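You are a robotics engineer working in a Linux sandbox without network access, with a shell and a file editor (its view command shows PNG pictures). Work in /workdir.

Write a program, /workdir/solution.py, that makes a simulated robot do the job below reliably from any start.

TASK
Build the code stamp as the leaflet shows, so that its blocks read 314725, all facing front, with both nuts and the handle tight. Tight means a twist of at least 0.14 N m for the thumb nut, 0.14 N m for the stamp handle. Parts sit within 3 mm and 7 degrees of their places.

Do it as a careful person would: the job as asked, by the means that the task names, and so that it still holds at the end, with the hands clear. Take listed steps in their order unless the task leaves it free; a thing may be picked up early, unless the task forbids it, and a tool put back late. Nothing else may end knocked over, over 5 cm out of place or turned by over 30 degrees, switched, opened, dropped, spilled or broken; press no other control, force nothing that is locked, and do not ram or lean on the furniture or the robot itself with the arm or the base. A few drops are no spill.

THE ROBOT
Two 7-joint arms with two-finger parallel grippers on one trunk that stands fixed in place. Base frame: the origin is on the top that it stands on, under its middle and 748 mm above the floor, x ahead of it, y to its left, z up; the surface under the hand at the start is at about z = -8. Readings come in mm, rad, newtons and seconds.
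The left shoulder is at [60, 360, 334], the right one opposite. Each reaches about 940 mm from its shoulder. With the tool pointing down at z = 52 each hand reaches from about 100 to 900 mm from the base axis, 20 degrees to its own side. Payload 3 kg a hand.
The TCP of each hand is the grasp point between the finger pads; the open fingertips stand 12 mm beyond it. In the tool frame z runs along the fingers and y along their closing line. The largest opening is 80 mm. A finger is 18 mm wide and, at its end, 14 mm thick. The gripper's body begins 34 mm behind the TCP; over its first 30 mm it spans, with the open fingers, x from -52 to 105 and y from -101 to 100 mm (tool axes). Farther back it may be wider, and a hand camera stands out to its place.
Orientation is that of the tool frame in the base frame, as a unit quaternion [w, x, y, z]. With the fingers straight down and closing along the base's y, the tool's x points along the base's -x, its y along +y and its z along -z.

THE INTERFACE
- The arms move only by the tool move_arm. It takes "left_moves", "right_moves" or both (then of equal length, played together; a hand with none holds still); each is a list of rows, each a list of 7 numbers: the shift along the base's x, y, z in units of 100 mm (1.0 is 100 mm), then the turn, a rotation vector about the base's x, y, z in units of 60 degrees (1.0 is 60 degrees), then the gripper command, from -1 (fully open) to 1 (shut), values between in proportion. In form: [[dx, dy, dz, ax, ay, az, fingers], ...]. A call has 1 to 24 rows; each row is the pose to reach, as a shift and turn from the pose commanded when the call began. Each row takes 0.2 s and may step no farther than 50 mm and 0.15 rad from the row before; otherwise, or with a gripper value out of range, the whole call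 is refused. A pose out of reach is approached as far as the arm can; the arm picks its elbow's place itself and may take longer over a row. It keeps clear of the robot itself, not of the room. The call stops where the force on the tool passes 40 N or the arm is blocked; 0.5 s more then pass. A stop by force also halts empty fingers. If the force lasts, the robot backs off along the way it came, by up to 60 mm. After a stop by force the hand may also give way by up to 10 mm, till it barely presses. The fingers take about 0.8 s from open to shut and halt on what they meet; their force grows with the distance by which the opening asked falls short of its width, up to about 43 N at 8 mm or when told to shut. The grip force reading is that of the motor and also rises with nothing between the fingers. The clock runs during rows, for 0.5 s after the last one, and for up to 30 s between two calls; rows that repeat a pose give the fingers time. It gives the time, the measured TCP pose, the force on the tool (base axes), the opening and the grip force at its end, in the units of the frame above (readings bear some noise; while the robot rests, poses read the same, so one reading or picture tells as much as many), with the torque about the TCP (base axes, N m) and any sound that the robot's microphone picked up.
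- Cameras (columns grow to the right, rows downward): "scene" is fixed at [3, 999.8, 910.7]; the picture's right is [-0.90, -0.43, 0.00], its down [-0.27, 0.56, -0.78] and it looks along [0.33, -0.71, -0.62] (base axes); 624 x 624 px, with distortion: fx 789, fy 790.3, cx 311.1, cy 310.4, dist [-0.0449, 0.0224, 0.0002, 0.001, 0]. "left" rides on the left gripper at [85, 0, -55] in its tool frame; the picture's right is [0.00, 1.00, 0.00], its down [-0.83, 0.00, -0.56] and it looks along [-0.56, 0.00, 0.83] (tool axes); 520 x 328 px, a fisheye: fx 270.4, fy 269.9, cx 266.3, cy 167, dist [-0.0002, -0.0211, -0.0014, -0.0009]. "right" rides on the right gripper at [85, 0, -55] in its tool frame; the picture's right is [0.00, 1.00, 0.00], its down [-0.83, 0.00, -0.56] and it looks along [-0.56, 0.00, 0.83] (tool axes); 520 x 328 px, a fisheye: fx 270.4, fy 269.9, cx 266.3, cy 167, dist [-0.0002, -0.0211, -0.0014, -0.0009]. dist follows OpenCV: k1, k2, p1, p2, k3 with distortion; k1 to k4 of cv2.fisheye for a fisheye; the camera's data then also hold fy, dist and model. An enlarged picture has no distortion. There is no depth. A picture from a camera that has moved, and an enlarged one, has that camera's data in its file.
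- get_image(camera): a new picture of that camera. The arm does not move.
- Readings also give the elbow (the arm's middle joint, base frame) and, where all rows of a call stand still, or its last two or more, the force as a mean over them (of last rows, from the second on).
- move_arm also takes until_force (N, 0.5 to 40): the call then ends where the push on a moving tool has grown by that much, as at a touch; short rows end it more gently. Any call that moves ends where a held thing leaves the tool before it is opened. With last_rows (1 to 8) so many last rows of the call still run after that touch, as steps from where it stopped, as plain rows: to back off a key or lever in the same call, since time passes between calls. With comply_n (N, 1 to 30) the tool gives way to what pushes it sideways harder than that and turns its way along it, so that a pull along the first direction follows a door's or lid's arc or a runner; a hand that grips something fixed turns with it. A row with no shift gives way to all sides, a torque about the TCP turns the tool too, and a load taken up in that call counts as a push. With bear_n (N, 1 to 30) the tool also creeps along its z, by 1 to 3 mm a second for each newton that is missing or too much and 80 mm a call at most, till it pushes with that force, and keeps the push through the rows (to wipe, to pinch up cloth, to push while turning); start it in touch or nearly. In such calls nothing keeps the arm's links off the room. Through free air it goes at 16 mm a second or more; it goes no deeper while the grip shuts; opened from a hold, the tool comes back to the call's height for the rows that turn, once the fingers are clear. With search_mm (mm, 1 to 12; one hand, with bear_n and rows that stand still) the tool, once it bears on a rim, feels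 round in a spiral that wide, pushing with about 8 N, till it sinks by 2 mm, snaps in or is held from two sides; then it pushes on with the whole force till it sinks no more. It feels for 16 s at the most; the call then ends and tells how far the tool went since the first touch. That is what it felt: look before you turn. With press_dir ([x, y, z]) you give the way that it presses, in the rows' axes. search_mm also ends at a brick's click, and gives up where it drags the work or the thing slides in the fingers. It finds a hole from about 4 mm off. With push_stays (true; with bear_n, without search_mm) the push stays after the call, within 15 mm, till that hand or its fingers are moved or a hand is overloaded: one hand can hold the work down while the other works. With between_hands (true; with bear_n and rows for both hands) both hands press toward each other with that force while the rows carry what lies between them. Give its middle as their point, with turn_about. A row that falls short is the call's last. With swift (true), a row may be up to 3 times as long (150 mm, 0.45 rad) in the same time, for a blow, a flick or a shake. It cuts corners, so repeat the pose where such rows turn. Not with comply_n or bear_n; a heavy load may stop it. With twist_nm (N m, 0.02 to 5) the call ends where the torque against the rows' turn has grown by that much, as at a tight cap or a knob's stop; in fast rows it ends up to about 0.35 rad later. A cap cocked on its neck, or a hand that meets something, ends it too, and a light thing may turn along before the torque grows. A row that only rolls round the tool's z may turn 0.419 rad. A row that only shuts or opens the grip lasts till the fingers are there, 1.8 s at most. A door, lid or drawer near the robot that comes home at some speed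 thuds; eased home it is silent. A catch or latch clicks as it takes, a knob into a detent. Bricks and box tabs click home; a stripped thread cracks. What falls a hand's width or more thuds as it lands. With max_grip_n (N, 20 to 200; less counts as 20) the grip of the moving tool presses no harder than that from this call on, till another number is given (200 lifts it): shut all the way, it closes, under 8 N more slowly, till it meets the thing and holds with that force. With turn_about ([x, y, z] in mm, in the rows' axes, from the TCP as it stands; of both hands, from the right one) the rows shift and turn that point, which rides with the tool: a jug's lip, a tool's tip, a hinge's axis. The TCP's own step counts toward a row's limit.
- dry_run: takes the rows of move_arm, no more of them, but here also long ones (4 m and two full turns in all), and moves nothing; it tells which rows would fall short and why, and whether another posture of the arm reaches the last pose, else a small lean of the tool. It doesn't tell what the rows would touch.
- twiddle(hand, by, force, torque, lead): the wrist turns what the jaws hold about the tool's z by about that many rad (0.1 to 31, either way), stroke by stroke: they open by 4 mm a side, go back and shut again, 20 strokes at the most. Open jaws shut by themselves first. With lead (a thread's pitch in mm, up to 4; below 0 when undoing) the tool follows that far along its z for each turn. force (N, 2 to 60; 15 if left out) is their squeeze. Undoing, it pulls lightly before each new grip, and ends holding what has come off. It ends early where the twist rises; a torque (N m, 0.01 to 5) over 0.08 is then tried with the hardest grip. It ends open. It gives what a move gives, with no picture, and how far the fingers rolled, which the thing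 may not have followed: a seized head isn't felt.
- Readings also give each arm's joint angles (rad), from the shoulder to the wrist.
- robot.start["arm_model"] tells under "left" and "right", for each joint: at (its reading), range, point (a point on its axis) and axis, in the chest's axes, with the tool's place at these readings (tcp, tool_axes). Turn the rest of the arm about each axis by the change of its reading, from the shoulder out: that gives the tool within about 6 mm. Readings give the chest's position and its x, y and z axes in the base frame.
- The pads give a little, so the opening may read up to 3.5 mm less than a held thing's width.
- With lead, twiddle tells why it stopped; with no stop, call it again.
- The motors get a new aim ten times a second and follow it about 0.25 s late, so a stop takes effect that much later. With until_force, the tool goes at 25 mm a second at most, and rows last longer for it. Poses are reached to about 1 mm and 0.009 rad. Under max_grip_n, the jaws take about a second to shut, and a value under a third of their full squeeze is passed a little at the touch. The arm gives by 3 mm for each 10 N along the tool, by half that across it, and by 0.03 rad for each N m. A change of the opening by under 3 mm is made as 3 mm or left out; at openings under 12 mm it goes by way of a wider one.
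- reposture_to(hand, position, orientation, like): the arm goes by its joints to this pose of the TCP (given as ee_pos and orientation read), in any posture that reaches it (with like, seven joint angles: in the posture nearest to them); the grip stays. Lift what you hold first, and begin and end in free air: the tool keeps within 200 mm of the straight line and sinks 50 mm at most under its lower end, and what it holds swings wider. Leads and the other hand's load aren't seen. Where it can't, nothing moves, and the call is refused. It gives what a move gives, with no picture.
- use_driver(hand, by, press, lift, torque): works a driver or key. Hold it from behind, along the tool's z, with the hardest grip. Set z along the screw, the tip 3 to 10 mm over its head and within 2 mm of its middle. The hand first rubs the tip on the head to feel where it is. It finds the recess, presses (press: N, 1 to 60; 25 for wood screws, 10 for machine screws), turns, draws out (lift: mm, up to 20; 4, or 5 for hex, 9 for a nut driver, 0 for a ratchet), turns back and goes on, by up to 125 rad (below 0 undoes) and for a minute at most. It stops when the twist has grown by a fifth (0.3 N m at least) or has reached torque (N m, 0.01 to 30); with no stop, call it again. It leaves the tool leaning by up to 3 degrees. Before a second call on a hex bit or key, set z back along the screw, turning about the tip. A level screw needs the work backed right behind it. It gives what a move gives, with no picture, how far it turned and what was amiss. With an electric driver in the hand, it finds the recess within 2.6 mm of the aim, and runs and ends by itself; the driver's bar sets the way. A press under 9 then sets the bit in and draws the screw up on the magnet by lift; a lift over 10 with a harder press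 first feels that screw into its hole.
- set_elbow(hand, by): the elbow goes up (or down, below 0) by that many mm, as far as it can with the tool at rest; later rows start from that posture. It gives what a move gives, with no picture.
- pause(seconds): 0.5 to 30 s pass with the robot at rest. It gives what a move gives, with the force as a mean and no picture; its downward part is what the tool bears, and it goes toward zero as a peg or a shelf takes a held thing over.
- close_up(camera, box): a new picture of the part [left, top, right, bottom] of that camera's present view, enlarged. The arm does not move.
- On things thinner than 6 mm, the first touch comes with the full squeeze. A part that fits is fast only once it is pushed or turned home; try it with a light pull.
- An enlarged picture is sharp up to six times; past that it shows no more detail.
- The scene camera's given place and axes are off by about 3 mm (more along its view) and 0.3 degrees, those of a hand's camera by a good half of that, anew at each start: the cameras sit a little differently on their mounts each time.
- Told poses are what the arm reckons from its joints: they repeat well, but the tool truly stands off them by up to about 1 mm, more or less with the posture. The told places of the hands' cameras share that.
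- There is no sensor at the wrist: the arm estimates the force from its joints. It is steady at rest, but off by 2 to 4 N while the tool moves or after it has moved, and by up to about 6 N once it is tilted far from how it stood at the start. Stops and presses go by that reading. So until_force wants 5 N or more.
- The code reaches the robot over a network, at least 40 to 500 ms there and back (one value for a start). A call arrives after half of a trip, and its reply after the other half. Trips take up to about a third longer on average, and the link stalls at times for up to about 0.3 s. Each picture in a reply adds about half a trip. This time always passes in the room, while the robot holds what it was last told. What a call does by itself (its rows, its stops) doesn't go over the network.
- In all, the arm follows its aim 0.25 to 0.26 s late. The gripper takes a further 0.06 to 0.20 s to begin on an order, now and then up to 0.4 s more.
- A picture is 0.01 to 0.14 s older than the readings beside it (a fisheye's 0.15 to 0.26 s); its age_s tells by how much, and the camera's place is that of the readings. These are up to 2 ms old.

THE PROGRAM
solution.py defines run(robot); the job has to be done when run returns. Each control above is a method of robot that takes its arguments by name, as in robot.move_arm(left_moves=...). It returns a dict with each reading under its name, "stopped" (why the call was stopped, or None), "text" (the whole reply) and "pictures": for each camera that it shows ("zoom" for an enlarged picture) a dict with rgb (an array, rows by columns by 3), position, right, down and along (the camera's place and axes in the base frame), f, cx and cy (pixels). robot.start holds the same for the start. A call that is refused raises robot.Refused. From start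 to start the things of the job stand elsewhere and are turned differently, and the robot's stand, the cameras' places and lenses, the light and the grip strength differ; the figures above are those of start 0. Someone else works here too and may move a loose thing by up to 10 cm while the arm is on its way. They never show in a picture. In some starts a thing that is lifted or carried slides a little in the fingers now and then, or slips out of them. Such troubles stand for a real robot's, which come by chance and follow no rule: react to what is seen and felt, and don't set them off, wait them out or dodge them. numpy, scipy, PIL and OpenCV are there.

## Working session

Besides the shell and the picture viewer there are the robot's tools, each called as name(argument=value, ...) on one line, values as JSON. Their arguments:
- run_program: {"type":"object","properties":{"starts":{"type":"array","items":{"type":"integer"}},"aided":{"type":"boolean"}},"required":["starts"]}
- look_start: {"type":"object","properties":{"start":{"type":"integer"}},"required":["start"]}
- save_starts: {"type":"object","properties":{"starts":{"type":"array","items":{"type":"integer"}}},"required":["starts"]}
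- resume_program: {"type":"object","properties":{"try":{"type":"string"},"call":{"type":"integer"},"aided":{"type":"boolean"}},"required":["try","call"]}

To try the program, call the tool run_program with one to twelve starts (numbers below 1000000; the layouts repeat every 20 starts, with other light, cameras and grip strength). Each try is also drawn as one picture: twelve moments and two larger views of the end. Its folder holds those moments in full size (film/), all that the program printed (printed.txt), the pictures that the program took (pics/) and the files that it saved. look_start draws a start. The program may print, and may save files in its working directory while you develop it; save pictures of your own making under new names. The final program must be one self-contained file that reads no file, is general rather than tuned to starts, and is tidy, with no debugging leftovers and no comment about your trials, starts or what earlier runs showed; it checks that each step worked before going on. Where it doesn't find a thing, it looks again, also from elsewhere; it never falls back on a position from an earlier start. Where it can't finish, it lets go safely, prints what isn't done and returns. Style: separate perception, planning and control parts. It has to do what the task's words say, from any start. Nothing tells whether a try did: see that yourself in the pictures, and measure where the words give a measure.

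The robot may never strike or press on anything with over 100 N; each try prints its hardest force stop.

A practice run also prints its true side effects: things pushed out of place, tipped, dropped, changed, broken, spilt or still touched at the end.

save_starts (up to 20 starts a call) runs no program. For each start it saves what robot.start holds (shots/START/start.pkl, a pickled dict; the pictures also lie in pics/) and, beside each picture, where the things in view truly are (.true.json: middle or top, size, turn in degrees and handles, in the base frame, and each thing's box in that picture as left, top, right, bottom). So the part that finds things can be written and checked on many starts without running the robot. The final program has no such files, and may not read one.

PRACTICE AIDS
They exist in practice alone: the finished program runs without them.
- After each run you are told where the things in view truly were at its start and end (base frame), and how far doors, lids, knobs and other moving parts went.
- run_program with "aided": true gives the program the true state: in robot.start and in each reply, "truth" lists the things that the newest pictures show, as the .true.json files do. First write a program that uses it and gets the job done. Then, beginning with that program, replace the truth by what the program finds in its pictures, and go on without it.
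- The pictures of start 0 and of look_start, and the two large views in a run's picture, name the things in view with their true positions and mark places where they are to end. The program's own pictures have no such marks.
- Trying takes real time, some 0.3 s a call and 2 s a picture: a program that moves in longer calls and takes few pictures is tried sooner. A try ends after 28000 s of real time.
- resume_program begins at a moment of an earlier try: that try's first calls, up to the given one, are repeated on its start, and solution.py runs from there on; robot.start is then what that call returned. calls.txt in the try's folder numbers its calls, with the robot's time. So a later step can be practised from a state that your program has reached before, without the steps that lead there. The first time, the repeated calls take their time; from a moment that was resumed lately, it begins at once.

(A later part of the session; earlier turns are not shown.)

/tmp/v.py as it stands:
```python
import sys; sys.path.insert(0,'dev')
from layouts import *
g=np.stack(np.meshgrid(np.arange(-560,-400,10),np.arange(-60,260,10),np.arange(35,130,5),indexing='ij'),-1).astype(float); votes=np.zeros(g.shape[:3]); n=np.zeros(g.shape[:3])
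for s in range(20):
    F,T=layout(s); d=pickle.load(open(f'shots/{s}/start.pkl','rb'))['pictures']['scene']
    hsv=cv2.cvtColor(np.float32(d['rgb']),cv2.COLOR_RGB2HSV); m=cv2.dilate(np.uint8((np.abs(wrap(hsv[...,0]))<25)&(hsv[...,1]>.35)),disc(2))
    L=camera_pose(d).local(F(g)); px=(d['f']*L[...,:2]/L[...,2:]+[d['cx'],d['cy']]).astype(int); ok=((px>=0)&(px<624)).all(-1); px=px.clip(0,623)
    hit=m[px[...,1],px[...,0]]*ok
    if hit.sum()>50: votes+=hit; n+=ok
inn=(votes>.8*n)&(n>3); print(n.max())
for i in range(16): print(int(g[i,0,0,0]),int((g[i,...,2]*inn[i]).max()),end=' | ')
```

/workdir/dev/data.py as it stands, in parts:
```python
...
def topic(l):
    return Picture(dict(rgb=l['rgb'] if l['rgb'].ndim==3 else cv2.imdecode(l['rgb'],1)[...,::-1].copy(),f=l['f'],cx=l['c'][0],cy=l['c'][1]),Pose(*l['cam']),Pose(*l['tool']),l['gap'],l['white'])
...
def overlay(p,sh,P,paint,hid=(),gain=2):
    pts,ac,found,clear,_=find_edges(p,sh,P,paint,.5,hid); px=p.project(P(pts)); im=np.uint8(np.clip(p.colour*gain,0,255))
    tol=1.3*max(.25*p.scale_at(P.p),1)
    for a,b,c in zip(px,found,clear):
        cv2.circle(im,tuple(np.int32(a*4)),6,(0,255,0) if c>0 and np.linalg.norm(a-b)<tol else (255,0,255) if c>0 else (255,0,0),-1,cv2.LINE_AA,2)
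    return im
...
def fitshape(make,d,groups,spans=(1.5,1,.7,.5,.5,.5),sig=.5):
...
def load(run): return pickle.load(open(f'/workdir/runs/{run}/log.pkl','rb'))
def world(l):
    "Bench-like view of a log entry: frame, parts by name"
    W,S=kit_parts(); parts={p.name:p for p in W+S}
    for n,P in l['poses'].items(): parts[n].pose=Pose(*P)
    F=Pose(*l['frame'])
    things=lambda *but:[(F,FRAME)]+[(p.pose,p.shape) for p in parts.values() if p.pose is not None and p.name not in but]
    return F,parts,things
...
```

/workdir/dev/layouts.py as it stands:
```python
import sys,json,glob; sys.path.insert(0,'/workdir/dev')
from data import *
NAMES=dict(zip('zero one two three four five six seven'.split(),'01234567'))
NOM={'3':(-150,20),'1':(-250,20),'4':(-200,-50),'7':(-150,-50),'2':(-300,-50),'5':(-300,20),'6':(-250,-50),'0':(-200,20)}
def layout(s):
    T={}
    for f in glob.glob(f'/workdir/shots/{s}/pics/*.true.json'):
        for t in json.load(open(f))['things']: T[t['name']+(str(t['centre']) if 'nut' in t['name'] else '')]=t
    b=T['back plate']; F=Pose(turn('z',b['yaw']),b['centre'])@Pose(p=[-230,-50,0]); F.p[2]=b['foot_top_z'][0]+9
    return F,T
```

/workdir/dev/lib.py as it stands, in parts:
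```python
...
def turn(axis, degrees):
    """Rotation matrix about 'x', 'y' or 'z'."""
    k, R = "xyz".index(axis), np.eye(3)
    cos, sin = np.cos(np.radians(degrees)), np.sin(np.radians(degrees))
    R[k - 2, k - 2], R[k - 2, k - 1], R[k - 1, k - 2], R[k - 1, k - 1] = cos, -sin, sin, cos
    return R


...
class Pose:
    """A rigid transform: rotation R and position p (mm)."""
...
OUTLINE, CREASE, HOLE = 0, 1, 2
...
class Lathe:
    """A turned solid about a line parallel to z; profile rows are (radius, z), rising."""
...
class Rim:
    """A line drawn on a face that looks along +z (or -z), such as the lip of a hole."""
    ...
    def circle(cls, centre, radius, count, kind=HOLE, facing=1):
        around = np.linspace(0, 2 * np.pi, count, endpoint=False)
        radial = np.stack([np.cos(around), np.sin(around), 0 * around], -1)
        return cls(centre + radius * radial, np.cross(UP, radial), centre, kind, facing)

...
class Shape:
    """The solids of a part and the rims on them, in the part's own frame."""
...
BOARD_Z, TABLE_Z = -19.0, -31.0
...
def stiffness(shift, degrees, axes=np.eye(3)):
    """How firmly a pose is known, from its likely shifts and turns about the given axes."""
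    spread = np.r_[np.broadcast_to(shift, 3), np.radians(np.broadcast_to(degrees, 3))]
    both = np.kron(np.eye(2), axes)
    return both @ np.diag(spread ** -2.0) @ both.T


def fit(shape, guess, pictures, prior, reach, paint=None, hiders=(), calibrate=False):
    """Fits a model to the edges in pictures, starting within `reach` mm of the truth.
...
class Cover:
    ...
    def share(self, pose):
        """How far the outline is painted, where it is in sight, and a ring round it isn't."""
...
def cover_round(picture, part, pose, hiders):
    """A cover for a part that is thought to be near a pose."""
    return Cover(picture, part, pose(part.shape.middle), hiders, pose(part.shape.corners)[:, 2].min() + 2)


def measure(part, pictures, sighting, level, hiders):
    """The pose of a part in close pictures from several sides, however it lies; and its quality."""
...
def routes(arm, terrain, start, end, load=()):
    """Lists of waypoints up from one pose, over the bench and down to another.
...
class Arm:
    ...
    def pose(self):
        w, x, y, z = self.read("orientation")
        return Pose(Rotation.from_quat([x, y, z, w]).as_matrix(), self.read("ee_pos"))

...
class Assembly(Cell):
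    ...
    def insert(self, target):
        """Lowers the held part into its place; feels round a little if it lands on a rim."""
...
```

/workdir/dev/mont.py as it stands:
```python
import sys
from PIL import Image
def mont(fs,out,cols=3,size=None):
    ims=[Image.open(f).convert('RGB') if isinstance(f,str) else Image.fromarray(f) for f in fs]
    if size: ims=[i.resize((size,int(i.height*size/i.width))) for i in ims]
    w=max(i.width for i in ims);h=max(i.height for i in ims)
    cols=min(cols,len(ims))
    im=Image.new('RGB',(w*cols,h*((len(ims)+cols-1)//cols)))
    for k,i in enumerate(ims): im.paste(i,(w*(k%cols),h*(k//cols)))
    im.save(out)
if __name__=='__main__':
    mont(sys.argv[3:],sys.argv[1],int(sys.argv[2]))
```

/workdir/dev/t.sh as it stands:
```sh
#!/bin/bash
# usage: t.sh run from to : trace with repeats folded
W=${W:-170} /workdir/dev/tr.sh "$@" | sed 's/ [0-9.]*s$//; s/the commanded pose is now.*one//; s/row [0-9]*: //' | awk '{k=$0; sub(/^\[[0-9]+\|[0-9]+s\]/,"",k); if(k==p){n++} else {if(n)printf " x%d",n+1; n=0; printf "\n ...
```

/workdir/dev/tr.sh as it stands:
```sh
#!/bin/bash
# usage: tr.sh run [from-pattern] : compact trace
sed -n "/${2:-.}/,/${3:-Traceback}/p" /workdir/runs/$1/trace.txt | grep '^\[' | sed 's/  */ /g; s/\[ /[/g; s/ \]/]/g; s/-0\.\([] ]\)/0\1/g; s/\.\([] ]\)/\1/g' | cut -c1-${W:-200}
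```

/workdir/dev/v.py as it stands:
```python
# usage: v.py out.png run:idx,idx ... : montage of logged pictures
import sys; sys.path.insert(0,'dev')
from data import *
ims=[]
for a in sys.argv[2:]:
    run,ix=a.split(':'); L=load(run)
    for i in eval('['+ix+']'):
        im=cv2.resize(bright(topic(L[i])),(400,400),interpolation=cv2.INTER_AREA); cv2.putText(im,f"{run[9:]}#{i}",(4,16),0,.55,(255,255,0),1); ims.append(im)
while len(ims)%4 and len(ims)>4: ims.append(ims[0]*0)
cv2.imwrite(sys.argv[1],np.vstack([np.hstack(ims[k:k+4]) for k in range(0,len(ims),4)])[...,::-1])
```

View /tmp/a.png

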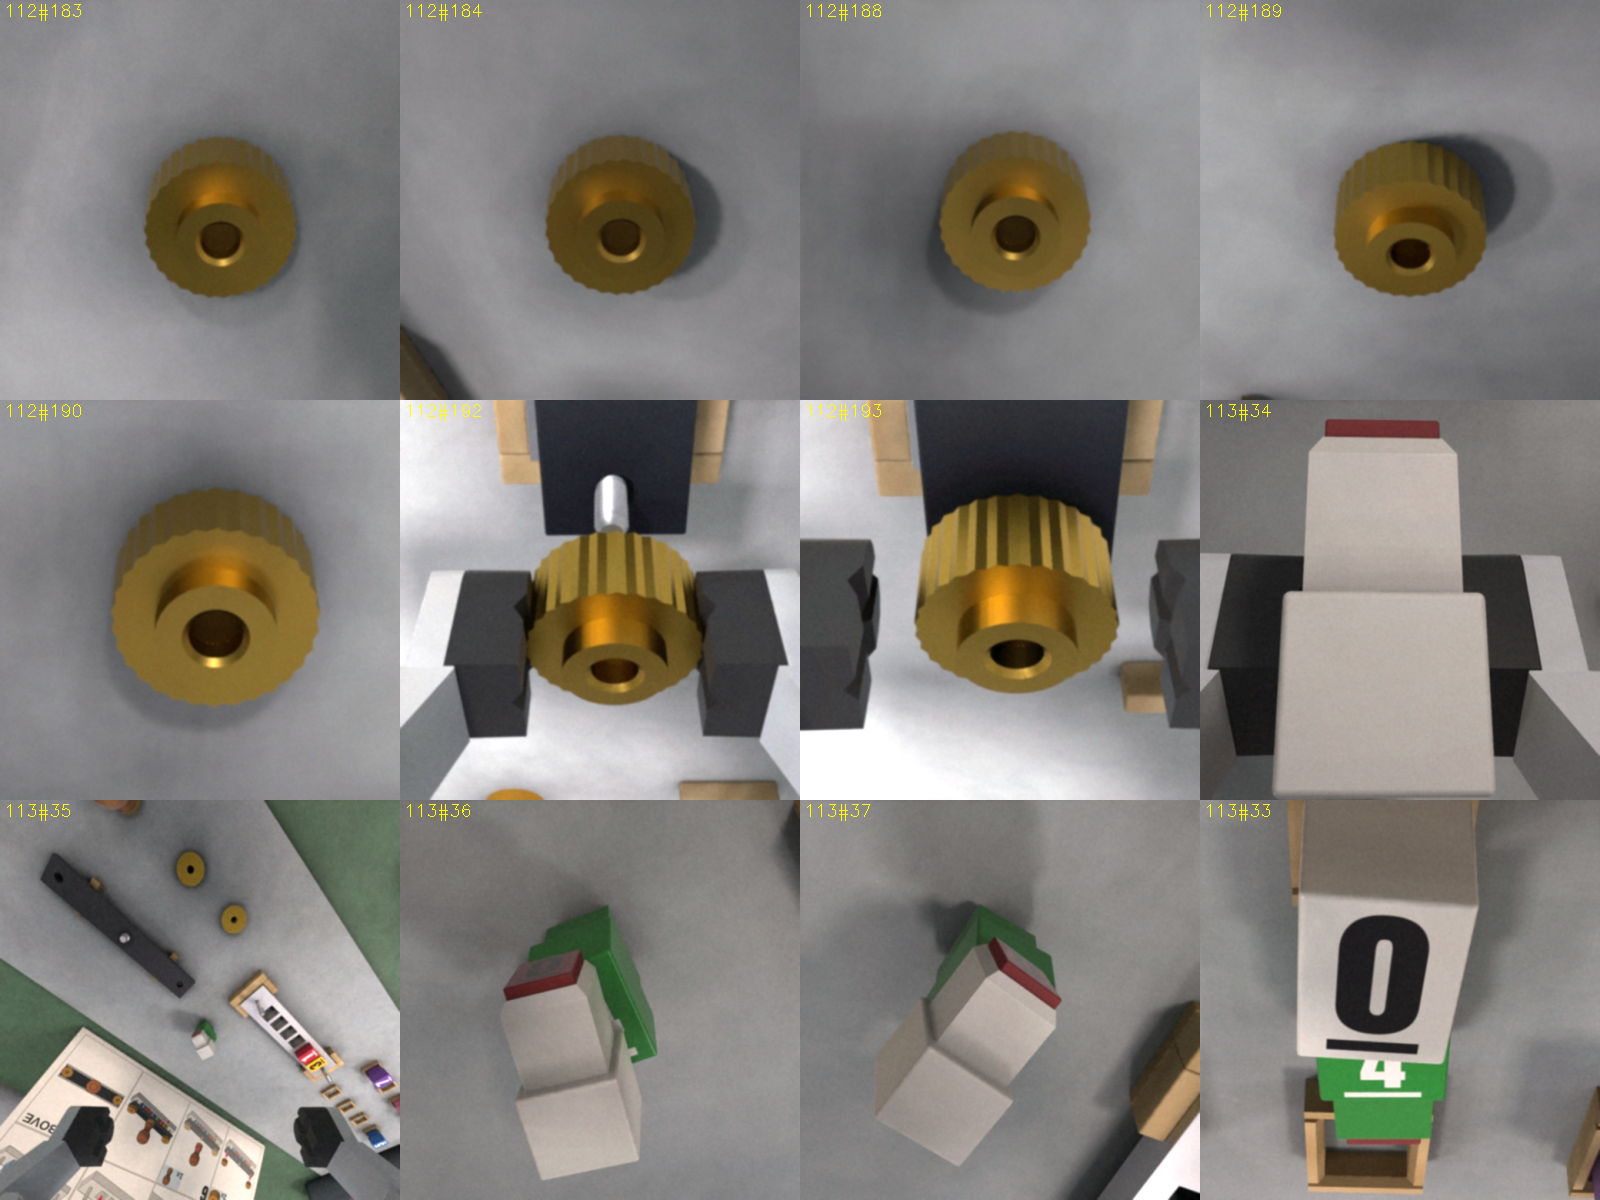

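```bash
cd /workdir
cat > /tmp/nutfit.py <<'E'
import sys; sys.path.insert(0,'dev')
from data import *
L=load('041_start112')
def make(d): return Shape([Lathe([(d['rc'],-7.5),(d['rc'],d['z']),(d['R'],d['z']+.01),(d['R'],7.5)],spacing=1.)],
   [Rim.circle(np.array([0,0,7.5*s]),3.3,32,HOLE,s) for s in (-1,1)]+[Rim.circle(np.array([0,0,-7.5]),d['rc'],40,CREASE,-1),Rim.circle(np.array([0,0,d['z']-.01]),d['rc']+.01,40,CREASE,-1),Rim.circle(np.array([0,0,d['z']]),d['R'],60,CREASE,-1)])
F,parts,_=world(L[185]); P=parts['right thumb nut'].pose; paint=parts['right thumb nut'].paint
d=dict(rc=7.2,z=-1.5,R=12.9)
G=[[P,[topic(L[i]) for i in (183,184,185)],paint,stiffness(2,1),[]]]
F,parts,_=world(L[190]); G.append([Pose(P.R,parts['right thumb nut'].pose.p+[0,0,4]),[topic(L[i]) for i in (188,189,190)],paint,stiffness(2,1),[]])
F,parts,_=world(L[193]); G.append([Pose(P.R,F([74,0,36.5])),[topic(L[193])],paint,stiffness(2,1),[]])
for g in G: g[0]=Pose(turn('x',180),g[0].p); g[0]=fit(make(d),g[0],g[1],g[3],2.5,paint)[0]
d=fitshape(make,d,G)
cv2.imwrite('/tmp/a.png',np.hstack([overlay(g[1][-1],make(d),g[0],paint,gain=1.3) for g in G])[...,::-1])
E
python3 /tmp/nutfit.py;  W=150 dev/t.sh 041_start118 "DROP handle" | grep "measure#" | head -2;  W=150 dev/t.sh 041_start100 "DROP left" | grep "measure#" | sed -n '3,8p'; grep -h "SETBACK" runs/041_*/trace.txt | grep -v "dev drop\|left the tool\|no way to" | cut -c1-100
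```

```text
{'rc': 7.45, 'z': -3.53, 'R': 12.79} med 1.11
[960|1884s] measure#151 handle [68.4 11 -56.6][23.3 0 34.5] q0.43
[981|1928s] measure#154 handle [213.6 29.4 -348.4][33.1 -0.2 101.1] q0.28
[734|1018s] measure#116 left thumb nut [-127.8 195.9 -18.7][109.9 0 -81.8] q0.41
[757|1050s] measure#121 left thumb nut [-128.7 193.1 -17.1][70.1 0 101.5] q0.75
[779|1082s] measure#124 left thumb nut [-129.5 194.1 -18.1][70.1 0 101.9] q0.79
[800|1111s] measure#127 left thumb nut [-129 193.6 -17.7][69.8 0 101.2] q0.72
[822|1144s] measure#130 left thumb nut [-129.4 193.5 -17.3][70.1 0 101.7] q0.84
[847|1181s] measure#133 left thumb nut [-128.9 193.4 -17.6][70 0 101.5] q0.75
[198|314s] SETBACK it isn't between the fingers
[172|244s] SETBACK it isn't where it was
[611|861s] SETBACK the fingers met something on the way down
[253|417s] SETBACK there is no clear way for the arm
[198|347s] SETBACK it isn't where it was
[330|565s] SETBACK there is no clear way for the arm
```

View /tmp/a.png

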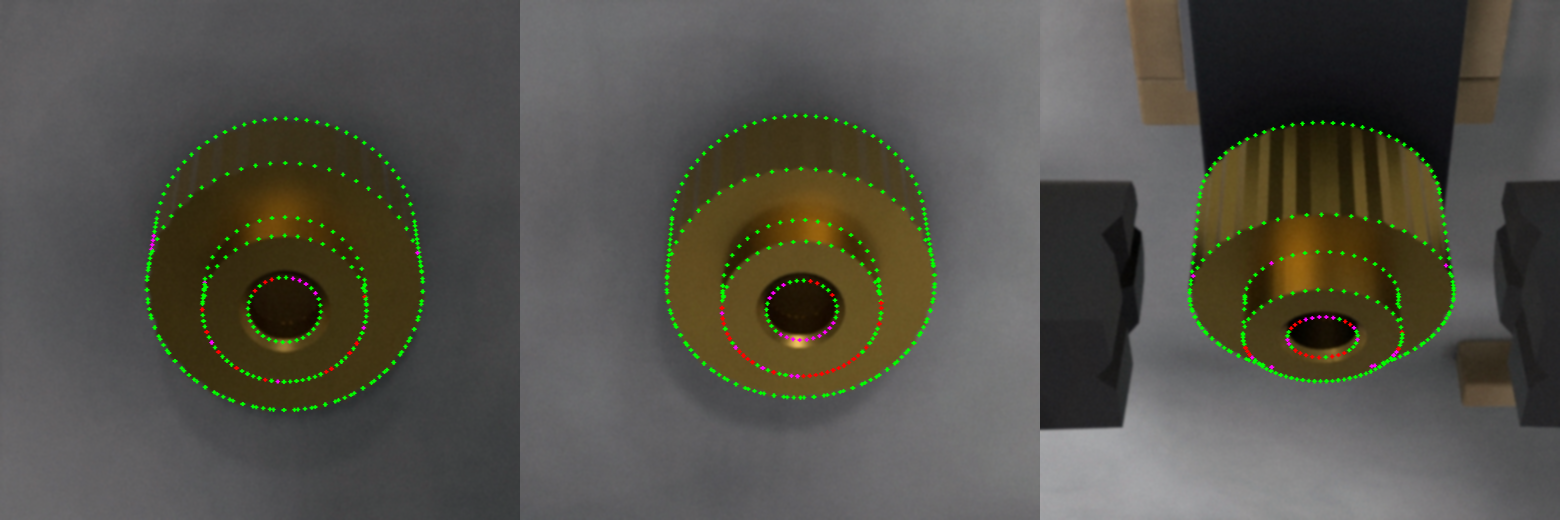

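```bash
cd /workdir && for r in 105 112 116 118; do W=170 dev/t.sh 041_start$r | grep -B4 "SETBACK \(it isn\|the fing\|there is\)" | cut -c1-170; done; for n in block "back plate" "thumb nut" handle; do echo -n "$n: "; grep -h " measure#.*$n" runs/04[01]_*/trace.txt | grep -o "q[01]\.[0-9]*" | sort | head -24 | tr -d 'q' | sed 's/^0//' | xargs; done
```

```text
[181|285s] survey #26 [30 -80] 3[42 -75 -10]t92 b nut[159 -40 -13]t4
[189|299s] measure#28 block 3 [41.7 -74.1 -10.2][-56.9 -89.8 -83] q0.68
[191|299s] plan right j[0.7 0.3] final=False cost6.2 w24+0 pick141.0,[0 -25 0] place135.0,[0 61 0] target[30 -80 -2.7][-0.1 -4 -146]
[196|308s] remeasure#29 [41.7 -73.8 -10.5][11 -89 -150.6] d[0.3 0.1 -0.3] q0.90
[198|314s] SETBACK it isn't between the fingers
[157|222s] survey #23 [-117 87] 1[-121 75 -11]t95 0[-199 19 -3]t0
[165|235s] measure#25 block 1 [-121.8 74.1 -10][179.6 -88 -110.8] q0.73
[167|235s] plan right j[0.3 0.6] final=False cost3.7 w24+0 pick164.0,[0 7 0] place59.0,[0 5 0] target[-90 75 -10.5][100.8 -89.9 -137]
[172|244s] remeasure#26 [-122.2 73.2 -11.3][4.7 -85.4 64.7] d[-0.9 0.4 -1.4] q0.82
[172|244s] SETBACK it isn't where it was
--
[599|848s] measure#93 block 7 [-204.9 145.5 -10][-178.8 -89.1 146.3] q0.64
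[601|848s] plan right j[1 0] final=False cost14.3 w24+5 pick-135.0,[0 45 0] place90.0,[0 46 0] target[-90 75 -10.5][-34.8 -89.9 -132.7]
[606|857s] remeasure#94 [-205.1 144.8 -11][-58.2 -89.9 25.8] d[-0.6 0.1 -1] q0.69
[610|860s] remeasure#95 [-204.9 145 -11.2][-25.8 -89.5 -6.6] d[0.2 -0.1 -0.2] q0.74
[611|861s] SETBACK the fingers met something on the way down
[240|395s] measure#39 block 7 [-102.3 59.8 -9.7][-173.1 -87 -173.9] q0.69
[242|395s] plan right j[0.6 0.3] final=False cost9.5 w24+5 pick-105.0,[0 0 0] place75.0,[0 3 0] target[-30 75 -10.5][-120.7 -89.9 -46.2]
[248|409s] remeasure#40 [-102.5 59.8 -9.9][29.3 -89.2 -16.2] d[0 0.2 -0.3] q0.80
[252|417s] dry joint 7 at its end (1 is at the shoulder) x2
[253|417s] SETBACK there is no clear way for the arm
[187|334s] untwist right [-0.3 -0.1 1.1] [0.6 0 0.2 2.5 0 0.7 -0.7]
[191|337s] measure#28 block 3 [88 73.4 -7][83.3 -0.4 107] q0.70
[193|337s] plan right j[0.7 0.3] final=False cost4.5 w17+0 pick93.0,[0 -23 0] place75.0,[0 58 0] target[90 74.9 -2.7][2.2 -0.2 88.9]
[198|347s] remeasure#29 [86.7 72.6 -7.1][76.5 0 107] d[-0.5 1.5 -0.1] q0.92
[198|347s] SETBACK it isn't where it was
--
[316|541s] plan right j[0.5 0.4] final=False cost7.8 w24+0 pick-104.0,[0 -28 0] place75.0,[0 61 0] target[90 74.9 -2.7][-0.2 -4.2 179]
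[322|553s] remeasure#49 [21.9 94.4 -9.5][36.1 -89.3 -36.3] d[1.3 0 0.1] q0.94
[326|557s] remeasure#50 [22 94.4 -9.6][43.6 -89.3 -43.7] d[0 -0.1 -0.1] q0.93
[330|565s] dry joint 2, 7 at its end (1 is at the shoulder)
[330|565s] SETBACK there is no clear way for the arm
block: .12 .19 .45 .45 .51 .52 .53 .58 .59 .60 .60 .60 .61 .61 .63 .63 .64 .64 .64 .64 .65 .65 .65 .66
back plate: .73 .75 .75 .75 .77 .79 .80 .81 .81 .81 .82 .82 .82 .83 .83 .85 .86 .86 .87 .88 .89 .89 .91 .93
thumb nut: .25 .32 .41 .70 .70 .71 .71 .72 .72 .73 .73 .73 .74 .75 .75 .75 .75 .76 .77 .78 .79 .83 .83 .84
handle: .09 .16 .28 .43 .65 .67 .69 .70 .72 .72 .72 .72 .73 .73 .73 .73 .73 .74 .75 .75 .75 .75 .75 .75
```

```bash
cd /workdir && sed -n '196,200p' runs/041_start105/calls.txt | cut -c1-200; W=170 dev/t.sh 041_start105 | grep -A8 "isn't between" | cut -c1-150 | tail -8; grep -H " measure#.*block.*q0\.[1-5]" runs/04[01]_*/trace.txt | sed 's/  */ /g; s/.trace.txt//' | cut -c6-120; cat > dev/ov.py <<'E'
# usage: ov.py out.png run:idx,idx : overlays of the part's pose (from next log entry) on logged pictures
import sys; sys.path.insert(0,'dev')
from data import *
ims=[]
for a in sys.argv[2:]:
    run,ix=a.split(':'); L=load(run)
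    for i in eval('['+ix+']'):
        F,parts,things=world(L[i]); p=parts[L[i]['part']]; pics=[topic(L[i-1]),topic(L[i])]
        P,q=measure(p,pics,p.pose,F([0,0,BOARD_Z])[2],things(p.name))
        for pc in pics:
            sh=cover_round(pc,p,P,things(p.name)).share(P)
            im=cv2.resize(overlay(pc,p.shape,P,p.paint,things(p.name),130/np.median(pc.grey))[60:460,60:460],(400,400)); cv2.putText(im,f"{run[9:]}#{i} q{q:.2f} share{sh:.2f}",(4,16),0,.55,(255,255,0),1); ims.append(im)
while len(ims)%4 and len(ims)>4: ims.append(ims[0]*0)
cv2.imwrite(sys.argv[1],np.vstack([np.hstack(ims[k:k+4]) for k in range(0,len(ims),4)])[...,::-1])
E
```

```text
196 308.2 s close_up
197 312.6 s move_arm
198 313.9 s move_arm
199 315.2 s move_arm
200 317.6 s move_arm
[205|323s] survey #30 [51 -66] 3[-19 -76 -10]t91 b nut[159 -41 -13]t8
[213|337s] measure#32 block 3 [-19 -76 -10.1][-138.1 -89.5 28.8] q0.72
[217|344s] untwist right [-0.2 -0.1 1] [0.6 0 0.2 2.5 0 0.7 -0.7]
[219|344s] plan right j[0.6 0.2] final=False cost3.0 w24+0 pick172.0,[0 5 0] place67.0,[0 5 0] target[30 75 -10.5][-139.2 -89.9 -75.2]
[224|353s] remeasure#33 [-18.7 -76 -10.2][131.8 -89.4 118.6] d[0 -0.2 -0.1] q0.91
[232|368s] measure_held#34 d[-0.4 0.4 -0.1][-0.2 -0.1 0] q0.75 gap23.4
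[234|373s] feel short 1.4 [0.1 -0.1 1.4] F[0.5 -0.5 0.2] gap23.4 gf36.8
[241|382s] survey #35 [30 75] 3[30 75 -10]t90 b nut[159 -41 -13]t8
040_start90:[94|148s] measure#14 block 3 [-149.7 19.8 -2. ][ -0.1 0. 180. ] q0.45 4.3s
040_start90:[246|370s] measure#42 block 2 [-300.4 -49.5 -2.7][0.1 0. 0.1] q0.45 3.8s
041_start100:[259|371s] measure#41 block 4 [44.2 77.4 -3.3][-180. -1.2 -3.3] q0.51 3.2s
041_start104:[124|186s] measure#18 block 3 [-109.6 -42. -3.2][-179.9 -0.2 -135. ] q0.52 3.5s
041_start113:[229|377s] measure#37 block 4 [89.1 74.9 -2.2][ 0.1 -0.2 82. ] q0.12 3.5s
041_start114:[252|393s] measure#39 block 1 [-149.5 96.7 -8. ][-166.4 -39.1 158. ] q0.19 3.3s
041_start116:[546|895s] measure#86 block 5 [25. 37. -2.5][-179.4 0.6 13.3] q0.59 4.1s
041_start116:[577|951s] measure#91 block 5 [29.8 74.3 -3. ][179.9 -0.7 -3.8] q0.53 3.9s
041_start119:[344|488s] measure#55 block 2 [-300. -49.1 -2.4][ -0.1 0. 179.8] q0.58 1.3s
```

```bash
cd /workdir && ls src dev && wc -l src/*.py
```

```text
dev:
base.py
build.py
collect.py
collect2.py
data.py
dims.py
drift.py
ed.py
geo.py
glyphs.txt
hdr.py
hues.py
kin.py
layouts.py
lib.py
mc.py
mech.py
mont.py
odd.py
ov.py
parkmap.py
plates.py
ptest.py
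reach.py
resume.py
side.py
stress.py
t.sh
t_measure.py
tops.pkl
tops.py
tr.sh
trace.py
v.py

src:
00_header.py
10_geometry.py
20_models.py
30_perception.py
40_planning.py
50_control.py
60_job.py
    21 src/00_header.py
   263 src/10_geometry.py
   147 src/20_models.py
   655 src/30_perception.py
   358 src/40_planning.py
   157 src/50_control.py
   576 src/60_job.py
  2177 total
```

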